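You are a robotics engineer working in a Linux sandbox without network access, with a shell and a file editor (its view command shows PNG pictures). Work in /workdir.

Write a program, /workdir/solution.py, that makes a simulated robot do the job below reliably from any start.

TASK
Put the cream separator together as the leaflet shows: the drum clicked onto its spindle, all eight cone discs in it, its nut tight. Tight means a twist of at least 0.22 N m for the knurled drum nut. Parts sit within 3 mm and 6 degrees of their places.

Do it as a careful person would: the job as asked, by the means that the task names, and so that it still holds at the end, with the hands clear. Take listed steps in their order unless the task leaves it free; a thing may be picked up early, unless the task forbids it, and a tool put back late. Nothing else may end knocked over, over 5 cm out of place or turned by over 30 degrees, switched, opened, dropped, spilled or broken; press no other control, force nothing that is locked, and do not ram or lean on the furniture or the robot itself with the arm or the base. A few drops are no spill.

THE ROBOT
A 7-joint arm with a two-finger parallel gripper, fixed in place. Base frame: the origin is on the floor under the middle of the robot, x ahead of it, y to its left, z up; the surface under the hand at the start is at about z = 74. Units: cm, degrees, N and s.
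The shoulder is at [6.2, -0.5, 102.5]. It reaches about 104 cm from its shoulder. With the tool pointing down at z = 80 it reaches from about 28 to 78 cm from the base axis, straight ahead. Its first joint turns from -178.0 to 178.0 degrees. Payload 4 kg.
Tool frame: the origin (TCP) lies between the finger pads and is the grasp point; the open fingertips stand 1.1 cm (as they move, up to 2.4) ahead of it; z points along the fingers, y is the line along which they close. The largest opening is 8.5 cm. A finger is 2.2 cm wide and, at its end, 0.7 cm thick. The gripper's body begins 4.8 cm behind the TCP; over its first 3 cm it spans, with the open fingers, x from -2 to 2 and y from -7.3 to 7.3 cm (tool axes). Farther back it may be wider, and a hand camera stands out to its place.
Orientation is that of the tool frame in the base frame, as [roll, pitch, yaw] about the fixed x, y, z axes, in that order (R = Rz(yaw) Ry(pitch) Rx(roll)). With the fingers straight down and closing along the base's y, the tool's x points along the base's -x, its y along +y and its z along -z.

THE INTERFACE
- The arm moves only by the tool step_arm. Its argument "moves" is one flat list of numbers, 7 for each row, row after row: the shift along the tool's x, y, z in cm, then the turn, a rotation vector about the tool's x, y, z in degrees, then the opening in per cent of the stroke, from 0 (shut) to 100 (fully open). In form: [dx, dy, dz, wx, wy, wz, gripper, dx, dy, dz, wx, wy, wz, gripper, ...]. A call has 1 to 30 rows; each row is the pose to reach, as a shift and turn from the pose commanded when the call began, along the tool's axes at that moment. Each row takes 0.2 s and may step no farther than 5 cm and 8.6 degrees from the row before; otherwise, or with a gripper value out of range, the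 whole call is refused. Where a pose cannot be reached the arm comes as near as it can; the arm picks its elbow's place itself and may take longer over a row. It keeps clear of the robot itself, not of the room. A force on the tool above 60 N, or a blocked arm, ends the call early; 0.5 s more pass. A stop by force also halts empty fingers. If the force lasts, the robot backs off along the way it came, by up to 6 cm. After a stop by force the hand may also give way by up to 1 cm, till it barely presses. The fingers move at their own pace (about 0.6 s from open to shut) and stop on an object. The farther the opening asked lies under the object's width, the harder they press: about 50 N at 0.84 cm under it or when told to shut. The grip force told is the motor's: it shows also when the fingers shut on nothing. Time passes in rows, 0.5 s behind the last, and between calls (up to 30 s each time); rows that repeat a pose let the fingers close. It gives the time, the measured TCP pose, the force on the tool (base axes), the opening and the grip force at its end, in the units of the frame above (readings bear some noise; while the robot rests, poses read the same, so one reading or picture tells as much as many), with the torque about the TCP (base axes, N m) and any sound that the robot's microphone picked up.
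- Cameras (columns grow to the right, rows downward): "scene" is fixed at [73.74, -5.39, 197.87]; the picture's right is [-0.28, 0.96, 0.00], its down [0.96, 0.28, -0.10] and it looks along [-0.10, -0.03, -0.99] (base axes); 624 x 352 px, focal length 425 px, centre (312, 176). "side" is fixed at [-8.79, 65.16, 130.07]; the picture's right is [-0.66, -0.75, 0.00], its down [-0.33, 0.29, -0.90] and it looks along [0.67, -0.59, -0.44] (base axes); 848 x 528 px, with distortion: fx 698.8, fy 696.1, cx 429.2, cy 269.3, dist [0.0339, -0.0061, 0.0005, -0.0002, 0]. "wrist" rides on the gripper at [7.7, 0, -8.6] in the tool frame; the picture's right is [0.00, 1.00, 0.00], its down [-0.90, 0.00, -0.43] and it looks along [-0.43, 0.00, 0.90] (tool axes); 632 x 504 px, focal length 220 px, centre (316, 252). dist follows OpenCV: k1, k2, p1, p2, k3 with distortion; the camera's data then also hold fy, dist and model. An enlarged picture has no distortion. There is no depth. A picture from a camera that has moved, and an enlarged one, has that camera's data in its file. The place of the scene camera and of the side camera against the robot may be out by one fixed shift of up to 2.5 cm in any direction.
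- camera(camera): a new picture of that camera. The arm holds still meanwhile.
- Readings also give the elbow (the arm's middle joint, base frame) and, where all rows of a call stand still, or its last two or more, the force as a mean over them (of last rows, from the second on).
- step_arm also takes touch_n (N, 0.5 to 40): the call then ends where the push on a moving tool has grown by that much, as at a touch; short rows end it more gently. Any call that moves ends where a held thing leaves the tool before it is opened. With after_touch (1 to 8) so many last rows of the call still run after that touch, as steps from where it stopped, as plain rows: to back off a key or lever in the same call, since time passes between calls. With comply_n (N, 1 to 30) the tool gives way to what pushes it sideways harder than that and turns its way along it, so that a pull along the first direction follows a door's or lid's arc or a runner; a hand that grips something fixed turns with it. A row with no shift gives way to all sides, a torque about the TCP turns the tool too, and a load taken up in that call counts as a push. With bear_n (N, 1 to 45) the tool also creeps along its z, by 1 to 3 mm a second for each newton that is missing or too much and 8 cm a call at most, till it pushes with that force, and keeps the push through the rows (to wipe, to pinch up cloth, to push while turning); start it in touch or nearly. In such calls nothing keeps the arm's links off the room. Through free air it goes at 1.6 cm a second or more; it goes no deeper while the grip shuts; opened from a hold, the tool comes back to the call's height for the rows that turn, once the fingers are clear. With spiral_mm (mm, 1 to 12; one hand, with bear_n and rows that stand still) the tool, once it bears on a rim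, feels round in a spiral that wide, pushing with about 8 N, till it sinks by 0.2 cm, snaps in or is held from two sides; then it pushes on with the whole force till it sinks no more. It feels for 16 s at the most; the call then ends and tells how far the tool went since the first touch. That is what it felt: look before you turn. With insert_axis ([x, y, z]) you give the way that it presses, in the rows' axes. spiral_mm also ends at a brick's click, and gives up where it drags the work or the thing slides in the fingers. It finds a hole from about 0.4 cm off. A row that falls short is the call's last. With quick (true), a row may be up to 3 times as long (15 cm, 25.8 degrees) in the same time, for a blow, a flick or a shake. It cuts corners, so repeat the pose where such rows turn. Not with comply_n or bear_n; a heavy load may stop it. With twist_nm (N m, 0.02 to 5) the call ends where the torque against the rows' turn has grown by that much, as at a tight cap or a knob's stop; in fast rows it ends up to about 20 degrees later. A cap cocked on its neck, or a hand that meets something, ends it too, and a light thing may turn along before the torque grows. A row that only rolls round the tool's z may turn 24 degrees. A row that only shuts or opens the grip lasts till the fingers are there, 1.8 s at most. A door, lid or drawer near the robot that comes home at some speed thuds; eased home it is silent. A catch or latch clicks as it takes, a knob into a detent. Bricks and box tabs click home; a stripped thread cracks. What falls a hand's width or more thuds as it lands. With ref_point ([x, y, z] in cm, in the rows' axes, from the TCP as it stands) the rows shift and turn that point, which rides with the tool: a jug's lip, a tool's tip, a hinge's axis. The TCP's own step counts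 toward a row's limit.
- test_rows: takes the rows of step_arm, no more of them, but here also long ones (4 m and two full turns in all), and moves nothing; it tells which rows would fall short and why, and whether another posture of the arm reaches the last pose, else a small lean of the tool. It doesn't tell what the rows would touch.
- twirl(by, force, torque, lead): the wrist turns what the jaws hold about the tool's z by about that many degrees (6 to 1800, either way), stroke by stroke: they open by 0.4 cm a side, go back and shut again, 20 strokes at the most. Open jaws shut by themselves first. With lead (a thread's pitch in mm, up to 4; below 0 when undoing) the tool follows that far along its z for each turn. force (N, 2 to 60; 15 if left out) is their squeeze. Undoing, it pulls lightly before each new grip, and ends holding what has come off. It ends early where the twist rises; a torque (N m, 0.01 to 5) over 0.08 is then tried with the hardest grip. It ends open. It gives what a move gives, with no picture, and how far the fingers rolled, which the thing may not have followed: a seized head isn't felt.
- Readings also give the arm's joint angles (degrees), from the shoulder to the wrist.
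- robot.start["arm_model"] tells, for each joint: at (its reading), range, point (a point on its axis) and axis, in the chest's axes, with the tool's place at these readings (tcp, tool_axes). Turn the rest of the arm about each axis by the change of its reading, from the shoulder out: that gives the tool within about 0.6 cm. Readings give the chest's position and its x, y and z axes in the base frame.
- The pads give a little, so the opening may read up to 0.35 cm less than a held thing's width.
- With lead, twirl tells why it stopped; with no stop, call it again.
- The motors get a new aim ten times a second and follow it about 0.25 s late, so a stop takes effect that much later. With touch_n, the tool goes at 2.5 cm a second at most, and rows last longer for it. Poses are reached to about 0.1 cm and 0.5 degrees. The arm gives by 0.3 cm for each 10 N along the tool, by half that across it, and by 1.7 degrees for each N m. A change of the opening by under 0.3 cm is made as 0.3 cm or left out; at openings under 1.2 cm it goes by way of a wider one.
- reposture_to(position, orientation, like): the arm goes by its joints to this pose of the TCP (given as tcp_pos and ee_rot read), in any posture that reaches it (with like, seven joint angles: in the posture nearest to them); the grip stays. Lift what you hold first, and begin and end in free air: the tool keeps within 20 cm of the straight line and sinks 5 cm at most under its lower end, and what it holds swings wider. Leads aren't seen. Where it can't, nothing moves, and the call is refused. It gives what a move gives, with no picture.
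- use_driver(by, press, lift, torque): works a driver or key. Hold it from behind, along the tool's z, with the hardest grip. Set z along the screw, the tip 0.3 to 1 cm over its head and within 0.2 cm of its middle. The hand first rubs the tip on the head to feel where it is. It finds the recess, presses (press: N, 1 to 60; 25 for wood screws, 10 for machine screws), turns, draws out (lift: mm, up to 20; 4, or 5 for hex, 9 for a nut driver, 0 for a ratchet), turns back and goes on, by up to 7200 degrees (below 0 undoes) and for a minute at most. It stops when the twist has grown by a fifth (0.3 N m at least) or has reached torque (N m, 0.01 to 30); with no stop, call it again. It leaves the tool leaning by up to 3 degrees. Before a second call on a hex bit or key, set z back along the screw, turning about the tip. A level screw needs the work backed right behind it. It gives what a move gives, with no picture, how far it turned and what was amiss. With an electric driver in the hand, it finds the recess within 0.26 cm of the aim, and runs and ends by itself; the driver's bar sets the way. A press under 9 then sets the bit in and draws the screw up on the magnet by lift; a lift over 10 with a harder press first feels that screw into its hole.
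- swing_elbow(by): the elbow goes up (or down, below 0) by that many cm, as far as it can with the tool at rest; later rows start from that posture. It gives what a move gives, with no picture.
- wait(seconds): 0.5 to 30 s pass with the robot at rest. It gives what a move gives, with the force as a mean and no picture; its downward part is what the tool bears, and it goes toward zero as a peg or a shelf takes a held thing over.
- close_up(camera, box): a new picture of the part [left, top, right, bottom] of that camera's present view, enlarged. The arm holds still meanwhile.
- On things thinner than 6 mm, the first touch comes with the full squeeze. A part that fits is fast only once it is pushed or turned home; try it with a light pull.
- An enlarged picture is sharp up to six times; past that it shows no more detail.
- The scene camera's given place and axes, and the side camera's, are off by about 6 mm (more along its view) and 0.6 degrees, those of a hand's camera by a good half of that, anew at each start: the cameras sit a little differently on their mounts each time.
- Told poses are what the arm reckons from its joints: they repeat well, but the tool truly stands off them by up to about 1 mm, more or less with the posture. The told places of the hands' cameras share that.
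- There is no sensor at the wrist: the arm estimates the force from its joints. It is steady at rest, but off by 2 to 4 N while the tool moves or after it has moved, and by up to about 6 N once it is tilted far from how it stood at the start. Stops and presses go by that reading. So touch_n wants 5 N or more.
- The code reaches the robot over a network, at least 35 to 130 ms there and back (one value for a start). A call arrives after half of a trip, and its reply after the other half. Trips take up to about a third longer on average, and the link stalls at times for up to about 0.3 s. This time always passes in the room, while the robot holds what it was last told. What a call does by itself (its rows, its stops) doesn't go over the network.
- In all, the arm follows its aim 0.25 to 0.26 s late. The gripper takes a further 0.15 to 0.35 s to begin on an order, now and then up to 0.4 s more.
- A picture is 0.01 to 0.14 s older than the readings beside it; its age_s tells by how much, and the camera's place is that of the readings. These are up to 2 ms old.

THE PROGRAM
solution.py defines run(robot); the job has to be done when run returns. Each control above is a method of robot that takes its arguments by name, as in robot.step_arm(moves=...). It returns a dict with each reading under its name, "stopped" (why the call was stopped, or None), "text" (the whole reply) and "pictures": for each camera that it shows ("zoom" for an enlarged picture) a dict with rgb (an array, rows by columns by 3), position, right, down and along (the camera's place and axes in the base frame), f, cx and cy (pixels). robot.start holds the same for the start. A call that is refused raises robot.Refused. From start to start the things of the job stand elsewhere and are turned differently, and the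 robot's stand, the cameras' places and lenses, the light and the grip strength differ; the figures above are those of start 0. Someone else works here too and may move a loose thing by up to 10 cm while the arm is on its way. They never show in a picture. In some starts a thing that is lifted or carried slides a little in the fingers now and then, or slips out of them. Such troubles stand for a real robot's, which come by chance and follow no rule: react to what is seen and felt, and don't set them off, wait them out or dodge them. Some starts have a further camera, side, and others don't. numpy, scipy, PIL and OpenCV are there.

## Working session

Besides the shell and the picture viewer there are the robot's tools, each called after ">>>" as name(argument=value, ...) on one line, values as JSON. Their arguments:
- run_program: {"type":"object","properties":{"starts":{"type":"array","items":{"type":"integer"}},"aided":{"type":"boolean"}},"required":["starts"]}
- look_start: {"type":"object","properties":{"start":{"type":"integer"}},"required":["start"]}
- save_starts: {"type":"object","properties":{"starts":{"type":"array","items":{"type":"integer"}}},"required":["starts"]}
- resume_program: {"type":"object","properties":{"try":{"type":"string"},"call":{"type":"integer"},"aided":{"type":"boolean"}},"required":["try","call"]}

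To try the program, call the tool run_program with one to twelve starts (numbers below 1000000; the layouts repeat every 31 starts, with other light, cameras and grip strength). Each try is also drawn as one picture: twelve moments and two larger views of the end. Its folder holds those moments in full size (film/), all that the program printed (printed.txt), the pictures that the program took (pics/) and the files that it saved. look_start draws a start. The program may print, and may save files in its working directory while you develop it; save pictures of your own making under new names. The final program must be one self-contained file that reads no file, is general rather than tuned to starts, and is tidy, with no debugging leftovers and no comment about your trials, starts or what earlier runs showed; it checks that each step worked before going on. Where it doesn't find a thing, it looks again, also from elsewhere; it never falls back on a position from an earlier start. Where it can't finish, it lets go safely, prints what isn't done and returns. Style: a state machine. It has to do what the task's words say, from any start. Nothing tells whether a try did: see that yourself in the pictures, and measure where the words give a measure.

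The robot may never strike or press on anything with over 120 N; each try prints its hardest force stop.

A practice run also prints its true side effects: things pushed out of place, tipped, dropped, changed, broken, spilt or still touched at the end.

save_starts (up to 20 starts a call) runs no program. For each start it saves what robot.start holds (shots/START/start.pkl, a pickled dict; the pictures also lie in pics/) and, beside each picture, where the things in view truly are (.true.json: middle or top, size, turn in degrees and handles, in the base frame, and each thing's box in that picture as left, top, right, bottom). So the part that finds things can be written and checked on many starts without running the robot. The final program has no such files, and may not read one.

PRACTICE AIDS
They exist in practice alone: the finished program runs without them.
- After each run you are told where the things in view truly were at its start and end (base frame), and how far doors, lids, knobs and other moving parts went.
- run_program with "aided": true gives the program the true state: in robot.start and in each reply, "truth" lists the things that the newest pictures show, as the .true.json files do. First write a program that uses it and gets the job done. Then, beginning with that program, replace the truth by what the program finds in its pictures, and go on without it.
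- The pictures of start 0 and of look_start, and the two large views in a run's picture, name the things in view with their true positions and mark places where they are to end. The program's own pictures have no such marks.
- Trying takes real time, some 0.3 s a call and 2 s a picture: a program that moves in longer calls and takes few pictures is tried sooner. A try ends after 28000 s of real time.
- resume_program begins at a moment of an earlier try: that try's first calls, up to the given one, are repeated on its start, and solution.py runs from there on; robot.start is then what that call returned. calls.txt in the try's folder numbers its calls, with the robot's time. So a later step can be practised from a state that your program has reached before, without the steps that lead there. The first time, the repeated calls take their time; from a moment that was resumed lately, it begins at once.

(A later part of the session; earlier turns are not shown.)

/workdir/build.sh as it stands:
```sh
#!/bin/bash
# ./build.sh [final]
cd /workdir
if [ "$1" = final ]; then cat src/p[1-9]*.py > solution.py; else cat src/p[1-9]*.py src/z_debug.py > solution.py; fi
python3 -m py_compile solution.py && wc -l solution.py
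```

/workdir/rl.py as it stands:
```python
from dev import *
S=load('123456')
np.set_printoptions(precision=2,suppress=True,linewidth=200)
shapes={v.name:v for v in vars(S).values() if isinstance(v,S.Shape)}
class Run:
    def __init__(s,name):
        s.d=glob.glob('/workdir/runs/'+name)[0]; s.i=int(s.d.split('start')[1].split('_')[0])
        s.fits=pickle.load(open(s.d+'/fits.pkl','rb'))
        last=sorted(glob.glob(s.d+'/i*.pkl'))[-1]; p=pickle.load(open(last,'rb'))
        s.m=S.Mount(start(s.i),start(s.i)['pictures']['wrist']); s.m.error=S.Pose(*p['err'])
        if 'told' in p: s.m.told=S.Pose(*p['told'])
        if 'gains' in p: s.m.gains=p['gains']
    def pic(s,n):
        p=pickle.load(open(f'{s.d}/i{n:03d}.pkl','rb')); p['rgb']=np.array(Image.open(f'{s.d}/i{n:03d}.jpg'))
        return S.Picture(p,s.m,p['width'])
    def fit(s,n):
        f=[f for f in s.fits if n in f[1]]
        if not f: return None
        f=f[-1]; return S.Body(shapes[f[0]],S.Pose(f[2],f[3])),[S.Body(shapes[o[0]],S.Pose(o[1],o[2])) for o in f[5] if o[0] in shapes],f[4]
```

```bash
cd /workdir && cat src/p6_job.py
```

```text
# ---------------------------------------------------------------- the job

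@dataclass
class Step:
    """A part and its place: the height of its foot over the housing's, and its heading from the label."""
    shape: Shape
    height: float
    heading: float = 0.0
    drops: tuple = (0.0, 0.0)   # how far it may slide down the drum's tube by itself, at least and at most
    entry: float = 0.8          # how far over its place the close fit begins
    proud: float = 0.0          # how far over its place it comes to rest until it is fastened


DISC_PITCH = 0.6
STEPS = [
    Step(DRUM, 6.3, entry=1.5, proud=0.6), Step(RING, 8.55, drops=(0.55, 2.6)),
    *(Step(DISC, 9.15 + k * DISC_PITCH, drops=(0.2, 4.6), entry=7.15 - k * DISC_PITCH) for k in range(8)),
    Step(NECKED, 9.15 + 8 * DISC_PITCH, drops=(0.0, 0.8), entry=2.35),
    Step(HOOD, 9.1, entry=1.3), Step(NUT, 17.9, proud=0.8),
    Step(MILK, 9.5, heading=-60), Step(CREAM, 17.1, heading=60), Step(CHAMBER, 19.9), Step(FLOAT, 20.2),
    Step(TANK, 22.9), Step(PLUG, 23.2, entry=1.5, proud=1.4)]
SEARCH_ORDER = [TANK, MILK, CREAM, CHAMBER, NECKED, RING, FLOAT, PLUG, HOOD, NUT, DISC, DRUM]
NUT_TORQUE, NUT_PITCH = 0.35, 1.75
LIKELY, CERTAIN = 0.55, 0.7     # supports of a fit
SEARCH_REACH = 7.0
TRIES = 6                       # setbacks that one step may have
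MOVES = 16                      # and moves that it may take


class State(Enum):
    SURVEY = auto()
    CHOOSE = auto()
    SEARCH = auto()
    PLAN = auto()
    APPROACH = auto()
    GRASP = auto()
    CARRY = auto()
    SET = auto()
    FASTEN = auto()
    RELEASE = auto()
    CHECK = auto()
    JUDGE = auto()
    RECOVER = auto()
    FINISH = auto()


class Job:
    """The state machine. Each state is a method that returns the next state."""

    def __init__(self, robot):
        self.arm = Arm(robot)
        self.scene = Scene()
        self.planner = Planner(self.scene)
        self.steps = list(STEPS)
        self.part = None            # the body that is being worked on
        self.pick = self.place = None
        self.final = False          # whether this move ends in the part's place
        self.held = None            # the part, in the tool's frame
        self.lost_at = None         # where it left the hand by mishap
        self.aside = np.zeros(3)    # the shift with which the last disc slid onto the tube
        self.fastened = False       # whether the part of the present step has been pressed home or tightened
        self.setbacks = 0           # in the present step
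        self.moves = 0              # likewise

    def run(self):
        state = State.SURVEY
        while state is not State.FINISH:
            try:
                state = getattr(self, state.name.lower())()
            except Exception as setback:
                print(f'{state.name.lower()}: {setback}')
                if state in (State.APPROACH, State.GRASP):
                    self.planner.failed.append(self.pick.tool)
                self.setbacks += 1
                state = State.FINISH if self.setbacks > TRIES + 2 else State.RECOVER
        self.finish()

    # ------------------------------------------------------------ states

    def survey(self):
        """Looks over the whole table, each time from other places, and finds the parts that are still to go in."""
        arm, scene = self.arm, self.scene
        arm.rise(self.safe_height())
        arm.opening = 0.0
        ahead, height, count = ((45, 44, 5), (48, 41, 5), (43, 43, 6))[self.setbacks % 3]
        views = [Pose(about_z(180) @ DOWN @ about_y(13), np.array([ahead, y, TABLE + height]))
                 for y in np.linspace(-42, 42, count)]
        arm.repost(views[0])
        pictures = []
        for view in views:
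            arm.go(view, step=4.5)
            pictures.append(arm.picture())
        scene.loose = []
        if not scene.board:
            scene.lay_out(pictures)
            self.calibrate()
        scene.lay_out(pictures)
        for shape in SEARCH_ORDER:
            scene.find_standing(shape, self.missing(shape))
        if not scene.board:
            scene.find_fixtures()
            self.setbacks = 0
        scene.find_fallen([shape for shape in SEARCH_ORDER for _ in range(self.missing(shape))])
        return State.CHOOSE

    def choose(self):
        """Takes a part for the next step, and looks closely at it unless it stands as usual."""
        if not self.steps:
            return State.FINISH
        shape = self.steps[0].shape
        if self.missing(shape):
            return State.SEARCH
        self.part = part = self.candidates()[0]
        astray = shape in ON_BOARD and not self.scene.is_racked(shape, part.middle)
        if (self.setbacks or shape.nose or astray or part.pose.tilt > 20) and not self.inspect(part):
            self.scene.loose.remove(part)
            return State.CHOOSE
        return State.PLAN

    def search(self):
        """Looks for a part that the survey did not show: where something unknown lies, in its place and where it fell."""
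        scene, shape, goal = self.scene, self.steps[0].shape, self.goal()
        places = [np.array([*blob.mean(0), TABLE]) for blob in scene.strays()[:3]] + [goal.p]
        if self.lost_at is not None:
            below = np.array([*self.lost_at[:2], TABLE])
            places = [goal.p, below, *places[:-1], *(below + circle(1.6 * SEARCH_REACH, 0, np.arange(0, 360, 60)))]
        best = 0.0
        for place in places:
            pictures = self.views(place + circle(SEARCH_REACH + shape.radius, shape.height / 2 + 1, np.arange(0, 360, 20)))
            found = pictures and scene.find_near(shape, place, SEARCH_REACH, pictures)
            support = self.inspect(found.body) if found else 0.0
            if support > best:
                best, self.part = support, found.body
            if best >= CERTAIN:
                break
        if not best:
            raise Setback(f'the {shape.name} was not found')
        if self.misfit(self.part, goal) < 1:
            return State.JUDGE
        scene.loose.append(self.part)
        return State.PLAN

    def plan(self):
        """Plans the next move: of a part to its place if that can be done in one, else one that prepares for it."""
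        self.moves += 1
        for part in [self.part] + [body for body in self.candidates() if body is not self.part]:
            move = self.final_move(part)
            self.final = move is not None
            move = move or self.preparing_move(part)
            if not move:
                part, move = self.planner.clearing(part, lambda body: self.final_move(body) or self.preparing_move(body))
            if move and self.moves <= MOVES:
                self.part, (self.pick, self.place) = part, move
                return State.APPROACH
        raise Setback(f'no hold was found for the {self.part.shape.name}')

    def approach(self):
        """Comes down over the part, looking from three heights."""
        arm, part, pick = self.arm, self.part, self.pick
        arm.opening = pick.hold.grip.open
        over = pick.tool.shifted(pick.rise * pick.way)
        high = (within_reach(over.raised(max(0, TABLE + level - over.p[2]))) for level in (18, 15, 12))
        self.travel(next((tool for tool in high if posture(tool) is not None), over))
        self.check_surroundings()
        arm.go(over, touch_n=12)
        pictures = [arm.picture_of(part, 2.5)]
        self.locate(part, pictures, 1.5)
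        if angle_between(part.pose.axis, pick.part.axis) > 25:
            return State.PLAN
        arm.go(self.grasp_pose().shifted(2.5 * pick.way), touch_n=12)
        pictures.append(arm.picture_of(part))
        self.locate(part, pictures, 0.3)
        last = fit(part, pictures[1:], (0.05, 0.05, 0.05, 0.5, 0.5), self.scene.bodies(but=part), reach=0.1)
        if last.support < 0.42 or angle_between(part.pose.axis, pick.part.axis) > 25:
            raise Setback(f'the {part.shape.name} has moved')
        return State.GRASP

    def grasp(self):
        arm, part, grip = self.arm, self.part, self.pick.hold.grip
        tool = self.grasp_pose()
        arm.go(tool.shifted(2.2 * self.pick.way))
        arm.go(tool, step=0.4, touch_n=9)
        arm.settle(tool)
        arm.set_opening(grip.width - grip.squeeze)
        self.check_grip()
        self.held = Body(part.shape, arm.pose.inverse() * part.pose)
        self.scene.loose.remove(part)
        if self.final and self.awaits_fastening(part):
            return State.FASTEN
        arm.go(tool.raised(self.pick.rise), step=1.2)
        self.measure_held()
        return State.CARRY

    def carry(self):
        self.travel(self.set_pose().raised(self.place.rise))
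        return State.SET

    def set(self):
        """Lowers the part onto its place. Where it catches, it is lifted, measured anew and tried a little aside."""
        arm, place = self.arm, self.place
        step = self.steps[0] if self.final else Step(self.part.shape, 0.0)
        for aside in [self.aside, *circle(0.11, 0, [180, 0]), np.zeros(3), *circle(0.12, 0, [120, 240, 60, 300])]:
            self.measure_held()
            tool = self.set_pose().shifted(aside)
            arm.settle(tool.raised(min(place.rise - 0.7, arm.pose.p[2] - tool.p[2])))
            self.lower(tool, place.drop, step.entry)
            self.check_grip()
            if arm.pose.p[2] - tool.p[2] < place.drop + step.proud + (0.35 if self.final else 0.8):
                self.aside = aside * (step.shape is DISC)
                return State.FASTEN if step.proud else State.RELEASE
            arm.go(arm.aim.raised(1.2), step=0.6)
        raise Setback(f'the {self.part.shape.name} catches on its way down')

    def fasten(self):
        """Tightens the nut, or presses the drum or the plug home."""
        shape = self.part.shape
        self.fastened = self.tighten() if shape is NUT else self.press()
        if not self.fastened:
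            self.let_go()
            raise Setback(f'the {shape.name} did not get fast')
        return State.RELEASE

    def release(self):
        self.let_go()
        return State.CHECK

    def check(self):
        """Sees whether the part is where it was to go."""
        part, goal = self.part, self.place.rest
        part.pose = goal
        if part.shape.nose or not self.sighting(part, [self.arm.picture_of(part)], 0.5) or self.misfit(part, goal) > 0.8:
            part.pose = goal
            if not self.inspect(part):
                raise Setback(f'the {part.shape.name} is not where it was put')
        if self.final:
            return State.JUDGE
        self.scene.loose.append(part)
        return State.PLAN if part.shape is self.steps[0].shape else State.CHOOSE

    def judge(self):
        """Ends the step if its part sits right; if not, the part is taken up again."""
        part, goal = self.part, self.goal()
        if self.misfit(part, goal) < 1 and (self.fastened or not self.steps[0].proud):
            self.scene.stack.append(Body(part.shape, goal))
            self.steps.pop(0)
            self.setbacks, self.moves, self.lost_at, self.fastened, self.planner.failed = 0, 0, None, False, []
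            return State.CHOOSE
        print(f'check: the {part.shape.name} does not sit right')
        self.setbacks, self.fastened = self.setbacks + 1, False
        self.scene.loose.append(part)
        return State.FINISH if self.setbacks > TRIES else State.PLAN

    def recover(self):
        """Frees the hand and takes it up, for a new start from the survey."""
        arm = self.arm
        if self.held:
            if self.is_gripped():
                self.put_down()
            self.lost_at = (arm.pose * self.held.pose).p
        self.held = None
        if self.pick:
            arm.set_opening(max(arm.width, self.pick.hold.grip.open))
        arm.rise(self.safe_height())
        return State.FINISH if self.setbacks > TRIES else State.SURVEY

    def finish(self):
        """Takes the hand clear and tells what is left."""
        with suppress(Setback):
            self.arm.rise(self.arm.pose.p[2] + 6)
        if self.steps:
            print('not done:', ', '.join(dict.fromkeys(step.shape.name for step in self.steps)))

    # ------------------------------------------------------------ looking

    def missing(self, shape):
        return sum(step.shape is shape for step in self.steps) - sum(body.shape is shape for body in self.scene.loose)

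    def candidates(self):
        """The loose parts that the next step can use: those off their racks first, then the nearest."""
        scene = self.scene
        return sorted((body for body in scene.loose if body.shape is self.steps[0].shape), key=lambda body: (
            scene.is_racked(body.shape, body.middle), np.linalg.norm(body.middle - scene.stack[0].middle)))

    def calibrate(self):
        """Finds the housing, and from several views of it the camera's true place on the hand."""
        arm, scene = self.arm, self.scene
        found = scene.plan.standing(HOUSING, TABLE)
        if not found:
            raise Setback('the housing was not found')
        housing, pictures = found[0][0], []
        scene.stack = [housing]
        for view in ((28, 88, 10, -36), (26, 60, 30, 0), (36, 0, 12, 0), (26, -40, -12, 0), (24, -88, 12, 0)):
            self.travel(arm.viewpoint(housing.pose.p + 8 * UP, *view))
            pictures.append(arm.picture_of(housing))
        found = fit_with_mount(housing, pictures)
        if found.support < 0.75:
            raise Setback('the views of the housing do not agree')
        rim = colours_at(found.body.pose.to_world(circle(6.6, HOUSING.height, np.arange(0, 360, 10))), pictures, [])
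        arm.mount.gains *= IVORY / np.exp(tint(np.median(rim, axis=0)))
        housing, score = headed(found.body, pictures)
        if score < 0.25:
            raise Setback('the label of the housing was not made out')
        scene.stack = [housing]

    def check_surroundings(self):
        """Makes sure that the things near the part are still where they were."""
        picture = self.arm.picture()
        for body in self.scene.loose:
            others = self.scene.bodies(but=body)
            near = np.linalg.norm(body.middle - self.part.middle) < body.shape.radius + 14
            if near and in_view(picture, body, others) > 0.7:
                score = best_shift(body, [picture], level_shifts(1.0, 0.15), others)[1]
                if score < 0.25 and not self.setbacks:
                    raise Setback(f'the {body.shape.name} is not where it was')

    def views(self, points, but=None):
        """Pictures of some points from the three places from which the least of them is hidden."""
        arm, middle, options = self.arm, points.mean(0), []
        for view in ((-20, 12, -18), (0, 12, 0), (20, 12, 18), (0, -8, 0), (0, 32, 0)):
            tools = (arm.viewpoint(middle, points[:, 2].max() - middle[2] + far, *view) for far in range(24, 45, 4))
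            for tool in tools:
                if posture(tool) is not None and hand_room([tool], arm.width, self.scene.things()) > 2:
                    seen = in_sight(points, (tool * arm.mount.pose).p, self.scene.bodies(but)).mean()
                    options.append((min(seen, 0.8), tool))
                    break
        pictures = []
        for _, tool in sorted(options, key=lambda option: -option[0])[:3]:
            self.travel(tool)
            pictures.append(arm.picture(points + 3.0 * unit(points - middle)))
        return pictures

    def inspect(self, body):
        """Takes a closer look at a part, which may lie otherwise than was thought. Returns the support for it, or 0."""
        pictures = self.views(body.pose.to_world(body.shape.skin), but=body)
        if not pictures:
            return 0.0
        found = self.refit(body, pictures, 1.5)
        if found.support < 0.85:
            other = self.scene.find_near(body.shape, body.middle, 3.0, pictures, but=body)
            if other and other.quality > found.quality + 0.03:
                body.pose = other.body.pose
        support = self.sighting(body, pictures, 1.5)
        if support and body.shape.nose:
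            body.pose = headed(body, pictures, self.scene.bodies(but=body))[0].pose
        return support * (not self.scene.is_known(body, body))

    def refit(self, body, pictures, reach):
        """The best fit of a resting body within reach of its pose."""
        others, first = self.scene.bodies(but=body), Body(body.shape, squared(body))
        yaws = (0, -3, 3, -6, 6, -10, 10) if 20 < body.pose.tilt < 160 and reach > 1 else (0,)
        trials = [(Body(body.shape, upright(0, 0, 0, yaw).about(body.middle) * first.pose), level_shifts(reach, 0.1)) for yaw in yaws]
        found = best_fits([first, *likeliest(trials, pictures, others, 0.08, 3)], pictures, resting_slack(first), others)[0]
        return right_way_round(found, pictures, others) if body.shape is NUT else found

    def sighting(self, body, pictures, reach):
        """The support with which the pictures show a body near its pose, which is then corrected; or 0."""
        found = self.refit(body, pictures, reach)
        if found.support < LIKELY or not shows_its_colour(found.body, pictures, self.scene.bodies(but=body)):
            return 0.0
        body.pose = self.scene.grounded(found.body)
        return found.support

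    def locate(self, body, pictures, reach):
        if not self.sighting(body, pictures, reach):
            raise Setback(f'the {body.shape.name} is not where it should be')

    @staticmethod
    def misfit(body, goal):
        """How far a body is off its goal; 1 is the most that will do."""
        off = goal.to_local(body.pose.p)
        heading = abs(bearing(body.pose.R[:, 0] @ goal.R)) if body.shape.nose else 0.0
        return max(np.hypot(*off[:2]) / 0.3, abs(off[2]) / 0.35, angle_between(body.pose.axis, goal.axis) / 5, heading / 4)

    def awaits_fastening(self, body):
        """Whether a body stands on its place and only needs to be pressed home or tightened."""
        goal, proud = self.goal(), self.steps[0].proud
        return proud and self.misfit(body, goal.raised(np.clip(body.pose.p[2] - goal.p[2], 0, proud))) < 1

    def is_gripped(self):
        return abs(self.arm.width - self.pick.hold.grip.width + 0.1) < min(0.45, self.pick.hold.grip.width / 2)

    def check_grip(self):
        if not self.is_gripped():
            raise Setback(f'the {self.part.shape.name} is not in the fingers')

    def is_home(self):
        self.measure_held()
        return (self.arm.pose * self.held.pose).p[2] < self.place.part.p[2] + 0.2

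    def measure_held(self):
        """Finds out how the part sits in the fingers, in which it may have slid or swung."""
        self.arm.rest()
        self.check_grip()
        hand, hold = self.arm.pose, self.pick.hold
        body = Body(self.held.shape, hand * self.held.pose)
        pictures = [self.arm.picture_of(body)]
        slides = level_shifts(0.9, 0.1) @ hand.R.T[[0, 2, 1]]
        swings = [hand * Pose(turn([x, y, 0]), np.zeros(3)).about(hold.on_pad) * self.held.pose
                  for x in ((-6, -3, 0, 3, 6) if hold.grip.radius else (0,)) for y in range(-20, 21, 4)]
        guesses = likeliest([(Body(body.shape, pose), slides) for pose in swings], pictures, (), 0.07, 5)
        found, other = (best_fits(bodies, pictures, (0.3, 0.3, 0.3, 3, 3), reach=0.25)[0] for bodies in ([body], guesses))
        found = other if other.quality > found.quality + 0.04 else found
        if found.support < (LIKELY if abs(hold.lean) < 45 else 0.35):
            raise Setback(f'the {body.shape.name} does not sit right in the fingers')
        self.held = Body(body.shape, hand.inverse() * found.body.pose)

    # ------------------------------------------------------------ moving

    def goal(self):
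        step = self.steps[0]
        return self.scene.stack[0].pose.raised(step.height).spun(step.heading)

    def safe_height(self):
        """A height at which the hand is clear of everything, even if the present part is on the stack."""
        return max([body.top + self.steps[0].shape.height + 6 for body in self.scene.stack] + [TABLE + 30])

    def final_move(self, body):
        """The stations for taking a part straight to its place, or None."""
        if body.shape is DRUM and body.pose.tilt > 20:
            return None
        goal = self.goal()
        rise = max(other.top for other in self.scene.stack) - goal.p[2] + 1.5
        return next(self.planner.moves(body, [goal], rise, self.steps[0].drops, 0 if body.shape is NUT else 48), None)

    def preparing_move(self, body):
        """The stations for a move after which a part is easier to take to its place, or None."""
        def stopover(moved):
            return self.planner.stopover(moved, self.final_move)

        def onward(moved):
            return self.final_move(moved) or stopover(moved)

        return stopover(body) or (self.planner.turnabout(body, onward) if body.pose.tilt > 20 else None)

    def grasp_pose(self):
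        """The planned hold, on the part as it was last seen."""
        planned, seen = self.pick.part, self.part.pose
        moved = Pose(swing(planned.axis, seen.axis) @ planned.R, seen.p)
        tool = moved * self.pick.hold.tool
        return Pose(self.pick.tool.R, tool.p) if planned.gap(moved)[1] < 3 else tool

    def set_pose(self):
        """The tool pose that puts the part, as it sits in the fingers, where it is to go."""
        goal, held, planned = self.place.part, self.held.pose, self.place.tool.R
        R = goal.R @ held.R.T if self.held.shape.nose else swing(planned @ held.axis, goal.axis) @ planned
        return Pose(R, goal.p - R @ held.p)

    def lower(self, tool, end, entry):
        """Goes down to a height over a pose, slowly at the height entry and at the end, unless it touches before."""
        height, way = self.arm.pose.p[2] - tool.p[2], []
        while height > end:
            height -= 0.1 if abs(height - entry - 0.15) < 0.65 else 0.15 if height < end + 0.7 else 0.4
            way.append(tool.raised(max(height, end - 0.05)))
        self.arm.follow(way, touch_n=6.5)

    def tighten(self):
        """Turns the nut down. Tells whether the twist rose to the full torque."""
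        for _ in range(5):
            stopped = self.arm.call('twirl', by=1800, force=20, torque=NUT_TORQUE, lead=NUT_PITCH)['stopped']
            if stopped:
                return 'torque' in stopped
        return False

    def press(self):
        """Presses the held part down. Tells whether it went home, which the drum does with a click."""
        arm = self.arm
        for force in (25, 45, 45, 45, 45):
            arm.follow([arm.aim] * 5, bear_n=force, insert_axis=(-UP @ arm.aim.R).tolist())
            if arm.reply.get('heard') if self.part.shape is DRUM else self.is_home():
                return True
        return self.is_home()

    def let_go(self):
        arm, place = self.arm, self.place
        arm.set_opening(place.hold.grip.open)
        self.held, self.lost_at = None, place.rest.p
        arm.go(arm.aim.shifted(max(place.tool.p[2] + place.rise - arm.aim.p[2], 4.0) * place.way), step=1.5)

    def put_down(self):
        """Lowers what the hand holds until it touches, on a free spot of the table if the hand gets to one."""
        arm, shape = self.arm, self.held.shape
        body = Body(shape, arm.pose * self.held.pose)
        hang = arm.pose.p[2] - body.pose.to_world(shape.skin)[:, 2].min()
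        for spot in self.planner.free_spots(body, shape.radius + 5.0):
            with suppress(Setback):
                self.travel(within_reach(arm.pose.shifted([*(spot - body.middle[:2]), TABLE + hang + 4.0 - arm.pose.p[2]])))
                break
        self.lower(arm.pose.raised(TABLE + hang - arm.pose.p[2]), -0.5, 0.8)

    def travel(self, goal):
        arm = self.arm
        arm.go(*self.planner.route(arm.pose, arm.joints, goal, max(arm.opening, arm.width), self.held))


def run(robot):
    Job(robot).run()
```

```bash
cd /workdir && cat t38.py && cat ed.py && cat src/z_debug.py && cat t34.py
```

```text
from rl import *
import os
sets=[]
for d in sorted(glob.glob('runs/02[1345]_*')):
    try: R=Run(os.path.basename(d))
    except Exception: continue
    F=[f for f in R.fits if f[0]=='drum base' and len(f[1])==2 and f[4]>.55]
    groups=[]
    for f in F:
        for g in groups:
            if np.linalg.norm(g[0][3]-f[3])<.5 and abs(g[0][1][0]-f[1][0])<6: g.append(f); break
        else: groups.append([f])
    for g in groups[:2]:
        ns=sorted({n for f in g for n in f[1]}); f=g[-1]
        sets.append([S.Pose(f[2],f[3]),[R.pic(n) for n in ns],[S.Body(shapes[o[0]],S.Pose(o[1],o[2])) for o in f[5] if o[0] in shapes]])
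print(len(sets),[(round(s[0].tilt),len(s[1])) for s in sets])
D=S.DRUM; C=np.array(D.marks+D.rims,float); FL=np.array(D.flanks,float)
def shape(C,FL): 
    sh=S.replace(D,marks=[tuple(c) for c in C[:4]],rims=[tuple(c) for c in C[4:]],flanks=[tuple(map(tuple,f)) for f in FL]); return sh
for it in range(5):
    sh=shape(C,FL); rows=[[] for _ in C]; frows=[[] for _ in FL]; sup=[];zs=[]
    for s in sets:
        f=S.fit(S.Body(sh,s[0]),s[1],(.5,.5,.5,3,3),s[2],.25); s[0]=f.body.pose; sup.append((f.support,s[0].tilt>60)); zs.append(s[0].p[2]-74)
        for p in s[1]:
            eye=p.camera.p; sc=p.scale(f.body.middle)
            def add(out,pts,dirs):
                seen=p.unhidden(pts,[f.body,*s[2]])
                if seen.sum()<2: return
                pts,dirs=pts[seen],dirs[seen]; nr=S.edge_normals(p,pts,dirs); off,w=S.find_edges(p,pts,nr,max(2,(.25 if it<3 else .12)*sc))
                loc=s[0].to_local(pts); rad=S.unit(loc*[1,1,0])@s[0].R.T
                J=[((p.project(pts+.01*v)-p.project(pts))*nr).sum(1)/.01/sc for v in (rad,s[0].axis)]
                out.append(np.c_[J[0],J[1],off/sc,w,loc[:,2]])
            for k,(r,z) in enumerate(C):
                a=np.arange(0,360,6); add(rows[k],s[0].to_world(S.circle(r,z,a)),S.circle(1,0,a+90)@s[0].R.T)
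            for k,fl in enumerate(FL):
                one=S.Shape.__new__(S.Shape); one.marks=[(1,0)]; one.rims=[]; one.flanks=[tuple(map(tuple,fl))]
                pts,dirs=S.model_edges(S.Body(one,s[0]),eye); n0=len(S.model_edges(S.Body(one,s[0]),s[0].to_world([0,0,99]))[0])
                if len(pts)>25: add(frows[k],pts[25:],dirs[25:])
    sup=np.array(sup); ly=sup[:,1]>0; print('support lying %.2f upright %.2f  z lying %.2f upright %.2f'%(sup[ly,0].mean(),sup[~ly,0].mean(),np.median(np.array(zs)[ly]),np.median(np.array(zs)[~ly])))
    def solve(A,b,w):
        x=np.zeros(A.shape[1])
        for _ in range(8):
            t=w/(1+((b-A@x)/.05)**2)**2; x=np.linalg.solve(A.T@(t[:,None]*A)+3*np.eye(A.shape[1]),A.T@(t*b))
        return x,np.mean((np.abs(b-A@x)<.06)&(w>.25))
    out=[]
    for k in range(len(C)):
        M=np.concatenate(rows[k]); x,g=solve(M[:,:2],M[:,2],M[:,3]); C[k]+=x; out.append('%.2f,%.2f(%.2f)'%(*C[k],g))
    for k in range(len(FL)):
        M=np.concatenate(frows[k]); u=(M[:,4]-FL[k,0,1])/(FL[k,1,1]-FL[k,0,1]); x,g=solve(np.c_[M[:,0]*(1-u),M[:,0]*u],M[:,2],M[:,3]); FL[k,:,0]+=x; out.append('F%.2f-%.2f(%.2f)'%(*FL[k,:,0],g))
    print(*out,flush=True)
def sub(path,*pairs):
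    path='/workdir/src/'+path; import glob; path=glob.glob(path+'*')[0]
    s=open(path).read()
    for a,b in zip(pairs[::2],pairs[1::2]):
        if s.count(a)!=1: print('!! MATCHES',s.count(a),repr(a[:70])); continue
        s=s.replace(a,b)
    open(path,'w').write(s)
def between(path,a,b,new):
    path='/workdir/src/'+path; import glob; path=glob.glob(path+'*')[0]
    s=open(path).read(); i=s.index(a); j=s.index(b,i+1) if b else len(s); open(path,'w').write(s[:i]+new+s[j:])


# ================================================================ development only
import pickle as _pk, time as _tm, builtins as _bi
from PIL import Image as _Im
np.set_printoptions(precision=2, suppress=True, linewidth=200)
_log = open('log.txt', 'w', buffering=1)
_n = {'pic': 0, 'call': 2, 'job': None}
def L(*a): _bi.print(*a, file=_log)
def print(*a): L('PRINT', *a); _bi.print(*a)
_call = Arm.call
def call(self, control, **a):
    want = None
    if control == 'step_arm':
        m = a['moves'][-7:]; want = self.aim * Pose(turn(m[3:6]), np.array(m[:3]))
    r = _call(self, control, **a); _n['call'] += 1
    if control == 'twirl' or (r['stopped'] and 'changed by as much' not in r['stopped']): L('STOP', r['stopped'], r['wrist_torque'])
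    opts = {k: v for k, v in a.items() if k not in ('moves', 'position', 'orientation', 'like')}
    extra = [l for l in r['text'].split('\n') if not l.startswith(('time', 'tcp_pos', 'ee_rot', 'contact_f', 'wrist_t', 'width', 'grasp_f', 'joint', 'elbow', 'chest'))]
    L('  c%d t%.0f %s%s %s p%s%s F%s w%.2f/%.0f q%s %s' % (_n['call'], r['time'], control[:5], len(a.get('moves', [])) // 7 or '', opts or '', self.pose.p - 74 * UP,
      '' if want is None else ' e%s %.1f' % (self.pose.p - want.p, want.gap(self.pose)[1]), np.round(r['contact_force']).astype(int), r['width'], r['grasp_force'], np.round(self.joints).astype(int), ' | '.join(extra)[:400]))
    return r
Arm.call = call
_rest = Arm.rest
def rest(self): _rest(self); _n['call'] += 1
Arm.rest = rest
_pic = Arm.picture
def picture(self, points=None):
    p = _pic(self, points); _n['pic'] += 1; _n['call'] += 1; p.n = _n['pic']
    _Im.fromarray(p.rgb).save('i%03d.jpg' % p.n, quality=95)
    c = p.hand * p.mount.told
    _pk.dump(dict(position=c.p, right=c.R[:, 0], down=c.R[:, 1], along=c.R[:, 2], f=p.f, cx=p.centre[0] + .5, cy=p.centre[1] + .5, width=self.width, err=(p.mount.error.R, p.mount.error.p), told=(p.mount.told.R, p.mount.told.p), gains=p.mount.gains), open('i%03d.pkl' % p.n, 'wb'))
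    return p
Arm.picture = picture
_fit = fit
_fits = []
_quiet = [0]
def _note(f, body, pictures, others, tag='fit'):
    j = _n['job']; b = f.body
    rel = b.pose.p - j.scene.stack[0].pose.p if j.scene.stack else b.pose.p
    L('  %s %s i%s sup %.2f q%.2f n%d p%s rel%s moved%s tilt %.1f' % (tag, b.shape.name, [p.n for p in pictures], f.support, f.quality, f.count, b.pose.p - 74 * UP, rel, b.pose.p - body.pose.p, b.pose.tilt))
    _fits.append((b.shape.name, [p.n for p in pictures], b.pose.R, b.pose.p, f.support, [(o.shape.name, o.pose.R, o.pose.p) for o in others]))
    _pk.dump(_fits, open('fits.pkl', 'wb'))
def fit(body, pictures, slack, others=(), reach=0.4, **k):
    f = _fit(body, pictures, slack, others, reach, **k)
    if not _quiet[0] and (len(pictures) < 4 or k.get('free_mount') or f.support > .4): _note(f, body, pictures, others)
    return f
_bf = best_fits
def best_fits(guesses, pictures, slack, others=(), reach=0.3):
    import sys
    _quiet[0] += 1; r = _bf(guesses, pictures, slack, others, reach); _quiet[0] -= 1
    who = sys._getframe(1).f_code.co_name
    if who == 'refit': _note(r[0], guesses[0], pictures, others)
    elif who == '<genexpr>': _n.setdefault('mh', []).append((r[0], guesses[0], pictures))
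    return r
_mh = Job.measure_held
def measure_held(self):
    _n['mh'] = []
    try: _mh(self)
    finally:
        if len(_n['mh']) == 2:
            (a, g, ps), (b, _, _) = _n['mh']; _note(b if b.quality > a.quality + 0.04 else a, g, ps, ())
            if b.quality > a.quality + 0.04: L('  SLID q %.2f -> %.2f' % (a.quality, b.quality), self.arm.pose.R.T @ (b.body.middle - g.middle))
Job.measure_held = measure_held
_fn = Scene.find_near
def find_near(self, shape, point, reach, pictures, but=None):
    t = _tm.process_time(); r = _fn(self, shape, point, reach, pictures, but)
    if r: _note(r, Body(shape, upright(*point)), pictures, self.bodies(but), 'fit near %.0fs' % (_tm.process_time() - t))
    else: L('  nothing near', point)
    return r
Scene.find_near = find_near
_bs = best_shift
def best_shift(body, pictures, shifts, others=(), **k):
    import sys
    r = _bs(body, pictures, shifts, others, **k)
    if sys._getframe(1).f_code.co_name == 'check_surroundings': L('  near %s i%d %.2f' % (body.shape.name, pictures[0].n, r[1]))
    return r
_cm = shows_its_colour
def shows_its_colour(*a):
    r = _cm(*a)
    if not r: L('  wrong colour', a[0].shape.name)
    return r
_hd = headed
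def headed(body, pictures, *a, **k):
    r = _hd(body, pictures, *a, **k); L('  headed %s %.1f score %.2f' % (body.shape.name, bearing(r[0].pose.R[:, 0]), r[1]))
    return r
def _wrap_state(name):
    f = getattr(Job, name)
    def g(self):
        _n['job'] = self; t = _tm.process_time()
        L('%s %s (c%d)' % (name.upper(), self.steps[0].shape.name if self.steps else '', _n['call']))
        if name in ('choose', 'plan') and self.steps and (name == 'plan' or _n.get('fresh')):
            sc = self.scene; enc = lambda t: ('block', t.pose.R, t.pose.p, t.size) if isinstance(t, Block) else (t.shape.name, t.pose.R, t.pose.p)
            _pk.dump(dict(stack=[enc(t) for t in sc.stack], loose=[enc(t) for t in sc.loose], fixtures=[enc(t) for t in sc.fixtures], top=np.packbits(sc.top), shape=sc.top.shape, racks=[(s.name, p) for s, p in sc.racks]), open('scene_c%03d.pkl' % _n['call'], 'wb'))
        _n['fresh'] = name == 'survey'
        try: r = f(self)
        except Setback: raise
        except Exception:
            import traceback; L('BUG', traceback.format_exc()); _bi.print('BUG'); raise
        if name == 'plan': L('  plan final=%s %s | %s side %s drop %s rise %.1f cost %.1f %.1f cpu %.1f' % (self.final, '%s side %d lean %d r%.0f h%.1f tilt %.0f>%.0f' % (self.part.shape.name, self.pick.hold.side, self.pick.hold.lean, self.pick.hold.grip.radius, self.pick.hold.grip.height, self.pick.part.tilt, self.place.part.tilt), self.place.part.p, self.place.hold.side, self.place.drop, self.place.rise, self.pick.cost, self.place.cost, _tm.process_time() - t))
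        if name == 'survey': L('  mount', self.arm.mount.error.p, turn_vector(self.arm.mount.error.R), 'housing', self.scene.stack[0].pose.p, 'label %.0f' % bearing(self.scene.stack[0].pose.R[:, 0]), [(b.shape.name, np.round(b.pose.p[:2]).tolist(), round(b.pose.tilt)) for b in self.scene.loose])
        if name == 'set' and self.aside.any(): L('  ASIDE', self.aside)
        if name in ('grasp', 'set') and self.held: L('  held', self.held.pose.p - self.pick.hold.tool.inverse().p, '%.1f' % angle_between(self.held.pose.axis, self.pick.hold.tool.inverse().axis))
        return r
    setattr(Job, name, g)
for _s in State:
    if hasattr(Job, _s.name.lower()): _wrap_state(_s.name.lower())

# ---- practice only: lets parts fall on purpose, to test the recovery
import os as _os
SAB = None
#SABHOOK
if SAB:
    _rng = np.random.default_rng(int(_tm.time() * 1000) % 2 ** 31)
    _dropped = {}
    _init = Job.__init__
    def init(self, robot):
        _init(self, robot)
        if SAB['group'] == 'A':
            nd = SAB.get('discs', 2)
            mine = STEPS[:2 + nd] + [replace(STEPS[10], height=9.15 + nd * DISC_PITCH, drops=(0.2, 4.6), entry=7.15 - nd * DISC_PITCH)] + STEPS[11:13]
            rest = STEPS[2 + nd:10] + STEPS[13:]
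        elif SAB['group'] == 'B': mine, rest = [replace(s) for s in STEPS[13:]], STEPS[:13]
        else: mine, rest = list(STEPS), []
        self.steps, self.rest_steps = mine, rest
    Job.__init__ = init
    Job.missing = lambda self, shape: sum(s.shape is shape for s in self.steps + self.rest_steps) - sum(b.shape is shape for b in self.scene.loose)
    _carry = Job.carry
    def carry(self):
        step = self.steps[0]
        if not self.final or id(step) in _dropped or (SAB.get('parts') and step.shape.name not in SAB['parts']): return _carry(self)
        _dropped[id(step)] = 1
        arm = self.arm; L('CARRY %s (c%d)' % (step.shape.name, _n['call']))
        way = subdivided([arm.aim, *self.planner.route(arm.pose, arm.joints, self.set_pose().raised(self.place.rise), max(arm.opening, arm.width), self.held)], 3.0, 6.0)
        k = int(_rng.uniform(*SAB.get('span', (0, 0.9))) * len(way)); way = way[:k + 3]
        shut, wide = arm.opening, min(FULL_OPENING, self.pick.hold.grip.width + 0.9)
        if len(way) > 30: arm.follow(way[:len(way) - 30]); k -= len(way) - 30; way = way[-30:]
        rows = [[*arm.aim.to_local(p.p), *turn_vector(arm.aim.R.T @ p.R), 100 * (shut if i < k - 1 else wide) / FULL_OPENING] for i, p in enumerate(way)]
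        arm.call('step_arm', moves=[float(v) for r in rows for v in r]); arm.opening = wide; arm.set_opening(wide)
        L('DROP %s at %s' % (step.shape.name, (way[min(k + 1, len(way) - 1)] * self.held.pose).p - 74 * UP))
        arm.set_opening(shut)
        raise Setback('dropped on purpose')
    Job.carry = carry
    _fin = Job.finish
    def finish(self):
        if self.steps and self.steps[0].shape is not DRUM and self.scene.board:
            step = self.steps.pop(0); L('FAILED', step.shape.name); _bi.print('FAILED', step.shape.name)
            self.arm.picture()
            self.setbacks, self.moves, self.lost_at, self.held, self.fastened = 0, 0, None, None, False
            self.rest_steps.append(step)
            fall = {MILK: 7.6, CREAM: 2.8, CHAMBER: 3.0, DISC: DISC_PITCH}.get(step.shape, 0)
            self.steps = [replace(s, height=s.height - fall * (step.shape is not DISC or s.shape in (DISC, NECKED))) for s in self.steps
                          if (step.shape, s.shape) not in ((CHAMBER, FLOAT), (TANK, PLUG), (HOOD, NUT))]
            return self.run() if self.steps else None
        return _fin(self)
    Job.finish = finish

if SAB and SAB.get('bowl'):
    _lodged = []
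    def init2(self, robot):
        _init(self, robot); self.keep = int(_rng.integers(0, 5)); self.rest_steps = STEPS[11:]; self.steps = [replace(s) for s in STEPS[:11]]
    Job.__init__ = init2
    def carry2(self):
        step, sc, arm = self.steps[0], self.scene, self.arm
        n = sum(b.shape is DISC for b in sc.stack)
        if step.shape not in (DISC, NECKED) or (n < self.keep and step.shape is DISC): return _carry(self)
        H = sc.stack[0].pose.p; goal = self.set_pose().raised(self.place.rise)
        b = _rng.uniform(0, 360) if not _lodged else np.mean([bearing(p - H) for p in _lodged[-1:]]) + 180 + _rng.uniform(-30, 30)
        u = about_z(b)[:, 0]; d = _rng.uniform(0, 9)
        try: self.travel(goal.shifted(u * (d + 9)))
        except Setback: self.travel(goal.shifted(u * d))
        way = [goal.shifted(u * x) for x in np.arange(np.linalg.norm((arm.aim.p - goal.p)[:2]), -0.1, -2.5)]
        k = max(1, len(way) - int(d / 2.5)); way += [way[-1]] * 3
        wide = min(FULL_OPENING, self.pick.hold.grip.width + 0.9)
        rows = [[*arm.aim.to_local(p.p), *turn_vector(arm.aim.R.T @ p.R), 100 * (arm.opening if i < k - 2 else wide) / FULL_OPENING] for i, p in enumerate(way)]
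        arm.call('step_arm', moves=[float(v) for r in rows for v in r]); at = arm.pose.p - H
        arm.opening = wide; arm.set_opening(wide); self.held = None; arm.set_opening(0)
        ring = H + circle(8.0, 11, np.arange(0, 360, 20))
        self.travel(arm.viewpoint(H + 10 * UP, 30)); first = arm.picture(ring + 2 * unit(ring - ring.mean(0)))
        T = [t for t in arm.robot.close_up(camera='wrist', box=[0, 0, 632, 504])['truth'] if 'disc' in t['name']]; _n['call'] += 1
        near = [t for t in T if np.linalg.norm(np.array(t['centre'][:2]) - H[:2]) < 8 and t['centre'][2] > 79]
        on = [t for t in near if np.linalg.norm(np.array(t['centre'][:2]) - H[:2]) < 0.4 and t['tilt'] < 10]
        new = [t for t in near if t not in on and all(np.linalg.norm(np.array(t['centre']) - p) > 1.5 for p in _lodged)]
        _bi.print('drop', step.shape.name[:4], 'n', n, 'at r %.1f' % np.hypot(*at[:2]), 'on tube', len(on), [(round(np.linalg.norm(np.array(t['centre'][:2]) - H[:2]), 1), round(t['centre'][2] - H[2], 1), t['tilt']) for t in new])
        while sum(x.shape is DISC for x in sc.stack) < len([t for t in on if t['name'] == 'cone disc']):
            sc.stack.append(Body(DISC, sc.stack[0].pose.raised(9.15 + DISC_PITCH * sum(x.shape is DISC for x in sc.stack))))
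        if new:
            _lodged.append(np.array(new[0]['centre'])); ns = [first.n]
            for view in ((-20, 12, -18), (20, 12, 18), (0, -8, 0), (0, 32, 0)):
                with suppress(Setback):
                    self.travel(arm.viewpoint(H + 10 * UP, 28, *view)); ns.append(arm.picture(ring + 2 * unit(ring - ring.mean(0))).n)
            enc = lambda t: ('block', t.pose.R, t.pose.p, t.size) if isinstance(t, Block) else (t.shape.name, t.pose.R, t.pose.p)
            _pk.dump(dict(pics=ns, new=new[0], near=near, call=_n['call'], stack=[enc(t) for t in sc.stack], loose=[enc(t) for t in sc.loose], fixtures=[enc(t) for t in sc.fixtures], top=np.packbits(sc.top), shape=sc.top.shape, racks=[(s.name, p) for s, p in sc.racks]), open('lodged%d.pkl' % len(_lodged), 'wb'))
        self.steps.pop(0); self.setbacks = 0
        if len(_lodged) >= 2: self.steps = []
        return State.CHOOSE
    Job.carry = carry2
    Job.missing = lambda self, shape: (sum(s.shape is shape for s in self.steps + self.rest_steps) - sum(b.shape is shape for b in self.scene.loose)) if not self.scene.board or len(self.scene.stack) < 2 else 0
    Job.finish = _fin
    def recover2(self): self.steps = []; return State.FINISH
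    Job.recover = recover2

if SAB and SAB.get('resume'):
    _shapes = {v.name: v for v in list(globals().values()) if isinstance(v, Shape)}
    def init3(self, robot):
        import glob
        _init(self, robot); d = _pk.load(open(SAB['resume'], 'rb')); run = _os.path.dirname(SAB['resume']); sc = self.scene
        p = _pk.load(open(sorted(glob.glob(run + '/i*.pkl'))[-1], 'rb')); m = self.arm.mount
        m.error, m.told, m.gains = Pose(*p['err']), Pose(*p['told']), p['gains']
        dec = lambda e: Block(Pose(e[1], e[2]), e[3]) if e[0] == 'block' else Body(_shapes[e[0]], Pose(e[1], e[2]))
        sc.stack, sc.loose, sc.fixtures = ([dec(e) for e in d[k]] for k in ('stack', 'loose', 'fixtures')); sc.board = sc.fixtures[0]
        sc.racks = [(_shapes[n], q) for n, q in d['racks']]
        k = len(sc.stack) - 1; self.steps = list(STEPS[k:SAB.get('upto', 12)]); self.rest_steps = STEPS[SAB.get('upto', 12):]
        self.lost_at = sc.stack[0].pose.p + 20 * UP; self.setbacks = 1; self.arm.opening = self.arm.width
    Job.__init__ = init3
    Job.carry = _carry; Job.finish = _fin
from scn import *
R=Run('025_start3'); J=job('025_start3/scene_c024*'); sc=J.scene
_b=S.best_fits
def bf(g,*a,**k):
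    r=_b(g,*a,**k)
    print([(x.middle.round(1).tolist(),round(x.pose.tilt)) for x in g[:12]])
    for f in r[:4]:
        pts=f.body.pose.to_world(f.body.shape.surface(.4))
        print('  ',f.body.middle.round(1),round(f.body.pose.tilt),'%.2f %.2f'%(f.support,f.quality),f.count,sc.can_rest(f.body,None),'table %.2f'%(pts[:,2].min()-74),'housing %.2f'%sc.stack[0].distance(pts).min())
    return r
S.best_fits=bf
for ps,reach in (([3,4,2],6.0),([11,12],7.0)):
    print(sc.find_near(S.DRUM,np.array([42.94,7.29,74]),reach,[R.pic(n) for n in ps]) is not None)
```

```bash
cd /workdir && ./build.sh && time python3 t38.py; cat sm.py sm2.py; ls runs | tail -20
```

```text
2286 solution.py
38 [(106, 4), (0, 2), (107, 4), (0, 2), (107, 4), (0, 2), (107, 4), (0, 2), (107, 4), (0, 2), (107, 4), (107, 4), (106, 4), (107, 4), (107, 4), (0, 2), (107, 4), (0, 2), (107, 4), (0, 2), (107, 4), (0, 2), (107, 4), (0, 2), (106, 4), (0, 2), (107, 4), (0, 2), (106, 4), (107, 4), (107, 4), (0, 2), (107, 4), (0, 2), (106, 4), (0, 2), (107, 4), (0, 2)]
support lying 0.79 upright 0.97  z lying 4.26 upright 0.16
3.55,2.37(0.78) 2.81,2.76(0.75) 2.29,2.76(0.88) 1.17,4.47(0.82) 3.53,0.07(0.65) 3.17,0.07(0.86) 1.37,0.07(0.88) 0.77,11.70(0.85) 0.49,12.60(0.80) F3.53-3.55(0.79) F2.30-1.18(0.78) F0.79-0.78(0.78)
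support lying 0.82 upright 0.97  z lying 4.25 upright 0.14
3.56,2.33(0.84) 2.82,2.72(0.82) 2.30,2.75(0.93) 1.17,4.45(0.89) 3.54,0.08(0.68) 3.18,0.08(0.90) 1.37,0.08(0.90) 0.77,11.70(0.86) 0.49,12.60(0.78) F3.54-3.56(0.82) F2.29-1.18(0.80) F0.80-0.78(0.79)
support lying 0.86 upright 0.97  z lying 4.23 upright 0.12
3.56,2.30(0.93) 2.82,2.69(0.87) 2.30,2.73(0.93) 1.17,4.45(0.92) 3.55,0.09(0.70) 3.19,0.08(0.92) 1.38,0.09(0.93) 0.77,11.70(0.86) 0.49,12.60(0.78) F3.54-3.57(0.83) F2.28-1.17(0.83) F0.80-0.79(0.79)
support lying 0.88 upright 0.97  z lying 4.21 upright 0.12
3.57,2.29(0.95) 2.82,2.69(0.92) 2.30,2.71(0.95) 1.18,4.45(0.94) 3.57,0.09(0.82) 3.19,0.09(0.96) 1.38,0.09(0.96) 0.77,11.70(0.90) 0.49,12.60(0.85) F3.55-3.57(0.87) F2.28-1.17(0.87) F0.80-0.79(0.84)
support lying 0.89 upright 0.97  z lying 4.20 upright 0.10
3.57,2.29(0.96) 2.83,2.69(0.92) 2.31,2.70(0.95) 1.18,4.45(0.94) 3.58,0.09(0.83) 3.20,0.09(0.96) 1.38,0.09(0.95) 0.77,11.70(0.89) 0.49,12.60(0.86) F3.55-3.58(0.89) F2.27-1.17(0.88) F0.80-0.79(0.84)
"""sm.py RUNGLOB : a short account of runs"""
import sys,glob,re
for d in sorted(glob.glob('/workdir/runs/'+sys.argv[1]),key=lambda d:(d.split('_start')[0],int(d.split('start')[1]))):
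    L=open(d+'/log.txt').read().split('\n'); out=[]; st=''; pic=0
    for k,l in enumerate(L):
        m=re.search(r' i\[(?:\d+, )*(\d+)\]',l)
        if m: pic=int(m.group(1))
        if re.match(r'[A-Z]{3,} ',l) and not l.startswith(('PRINT','STOP')): st=l; tries=0
        part=' '.join(st.split()[1:-1])
        if l.startswith('PRINT'): out.append('!%s @%s i%d'%(l[6:70],st.split()[-1],pic))
        if 'plan final=False' in l: out.append('stop(%s)'%part)
        if st.startswith('SET') and "touch_n': 6.5" in l and 'step_' in l and 'changed by' in l and re.match(r'  c\d+ t\d+ step_[23] ',L[k+1]): out.append('catch(%s)'%part.split()[0])
        if 'ASIDE' in l: out.append(re.sub(r'\s+',' ',l.strip())[6:])
        if 'twirl' in l and l.startswith('  c') and 'rose to' in l: out.append('tight')
        if 'heard' in l: out.append('heard '+l.split('heard:')[1].strip()[:12])
        if st.startswith('CHECK') and part in('plug','drum nut','rubber ring') and l.startswith('  fit') and L[k+1].startswith(('CHOOSE','FINISH')): out.append(part.split()[-1]+re.sub(r'\s+',' ',re.search(r'rel(\[.*?\])',l).group(1))+re.search(r'tilt (\S+)',l).group(1))
    print(d.split('/')[-1],'; '.join(out))
"""sm2.py RUNGLOB : account of drops"""
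import sys,glob,re
for d in sorted(glob.glob('/workdir/runs/'+sys.argv[1]),key=lambda d:(d.split('_start')[0],int(d.split('start')[1]))):
    L=open(d+'/log.txt').read().split('\n'); out=[]; pic=0; st=''; last=''
    for k,l in enumerate(L):
        m=re.search(r' i\[(?:\d+, )*(\d+)\]',l)
        if m: pic=int(m.group(1))
        if re.match(r'[A-Z]{3,} .*\(c\d+\)',l): st=l.split()[-1]
        if l.startswith('DROP'): out.append('\n  '+re.sub(r'\s+',' ',re.sub(r'\.\d*','',l[5:]))+st+' i%d'%pic); last='drop'
        if l.startswith('PRINT') and 'purpose' not in l: out.append('!%s %s i%d'%(re.sub(r'the (drum |cone |rubber |milk |cream )?\w+ ','',l[6:60]),st,pic))
        if l.startswith('FAILED'): out.append('FAILED')
        if l.startswith('SEARCH'): out.append('S')
        m=re.search(r'plan final=(\w+) (.*?) side (\d+) lean (\S+) r\S+ h(\S+) tilt (\S+)',l)
        if m and last=='drop': out.append('%s(l%s h%s %s)'%('F' if m.group(1)=='True' else 'p',m.group(4),m.group(5),m.group(6)))
        if l.startswith('JUDGE') and L[k+1].startswith(('CHOOSE','FINISH')):
            if last=='drop': out.append('OK')
            last=''
    print(d.split('/')[-1],' '.join(out))
022_start11
022_start7
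022_start9
023_start27
023_start28
023_start29
023_start30
023_start41
023_start44
024_start34
024_start35
024_start36
024_start37
025_start0
025_start1
025_start3
025_start4
025_start5
025_start6
026_start6
real	0m41.519s
user	0m41.297s
sys	0m0.340s
```

```bash
cd /workdir && for d in runs/02[135]_*; do awk '/^CHECK drum base/{c=1;next} /^[A-Z]/{c=0} c&&/fit drum/{print}' $d/log.txt | tail -2 | cut -c1-130; done | sed 's/moved.*//' | head -50
```

```text
  fit drum base i[34] sup 0.90 q0.65 n219 p[ 60.08 -21.99   0.11] rel[  1.62 -19.08   0.03] 
  fit drum base i[40] sup 0.97 q0.60 n344 p[58.55 -2.92  6.42] rel[ 0.09 -0.01  6.33] 
  fit drum base i[17] sup 0.94 q0.68 n195 p[ 56.01 -20.03   0.08] rel[ -2.25 -17.25   0.04] 
  fit drum base i[17] sup 0.98 q0.70 n237 p[ 56.04 -10.03   0.1 ] rel[  2.65 -22.16   0.06] 
  fit drum base i[54] sup 0.94 q0.64 n215 p[ 51.96 -16.02   0.13] rel[  3.54 -18.28   0.03] 
  fit drum base i[60] sup 0.98 q0.64 n346 p[48.51  2.28  6.44] rel[0.09 0.02 6.35] 
  fit drum base i[18] sup 1.00 q0.76 n219 p[ 56.09 -22.06   0.19] rel[  2.64 -24.26   0.09] 
  fit drum base i[24] sup 1.00 q0.69 n336 p[53.57  2.24  6.57] rel[0.12 0.03 6.47] 
  fit drum base i[28] sup 0.91 q0.66 n205 p[ 52.03 -24.     0.1 ] rel[ -1.43 -26.27   0.08] 
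  fit drum base i[34] sup 0.99 q0.66 n339 p[53.56  2.28  6.48] rel[0.1  0.01 6.46] 
  fit drum base i[26] sup 1.00 q0.79 n220 p[36.04 46.04  0.23] rel[-12.38  53.82   0.18] 
  fit drum base i[32] sup 0.99 q0.71 n311 p[48.45 -7.77  6.51] rel[0.03 0.01 6.46] 
  fit drum base i[18] sup 0.99 q0.74 n225 p[44.06 19.91  0.2 ] rel[-14.44   7.65   0.13] 
  fit drum base i[24] sup 0.99 q0.71 n340 p[58.64 12.3   6.51] rel[0.14 0.04 6.44] 
  fit drum base i[18] sup 0.96 q0.70 n245 p[ 60.01 -10.03   0.09] rel[ -3.34 -17.26   0.13] 
  fit drum base i[24] sup 0.99 q0.70 n340 p[63.4   7.23  6.31] rel[ 0.05 -0.    6.35] 
  fit drum base i[18] sup 0.91 q0.67 n245 p[ 51.99 -25.95   0.09] rel[ -1.38 -18.16   0.11] 
  fit drum base i[24] sup 0.99 q0.64 n339 p[53.41 -7.82  6.41] rel[ 0.04 -0.03  6.43] 
  fit drum base i[26] sup 0.92 q0.67 n209 p[ 60.06 -22.06   0.13] rel[  1.6  -19.15   0.09] 
  fit drum base i[32] sup 0.99 q0.61 n341 p[58.54 -2.87  6.47] rel[0.08 0.04 6.43] 
  fit drum base i[18] sup 0.94 q0.70 n204 p[ 56.13 -20.06   0.16] rel[ -2.14 -17.27   0.07] 
  fit drum base i[24] sup 0.99 q0.72 n339 p[58.36 -2.8   6.53] rel[ 0.09 -0.02  6.45] 
  fit drum base i[18] sup 0.98 q0.74 n217 p[ 52.02 -15.99   0.2 ] rel[  3.6  -18.25   0.12] 
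  fit drum base i[24] sup 1.00 q0.68 n341 p[48.5   2.29  6.48] rel[0.08 0.03 6.4 ] 
  fit drum base i[18] sup 0.93 q0.59 n320 p[ 54.04 -18.02  -0.02] rel[ -4.34 -20.12  -0.08] 
  fit drum base i[24] sup 0.99 q0.71 n341 p[58.46  2.1   6.51] rel[0.09 0.   6.45] 
  fit drum base i[18] sup 0.90 q0.71 n197 p[ 54.03 -12.05   0.16] rel[  0.5  -19.31   0.12] 
  fit drum base i[24] sup 1.00 q0.70 n339 p[53.64  7.28  6.48] rel[0.11 0.01 6.44] 
```

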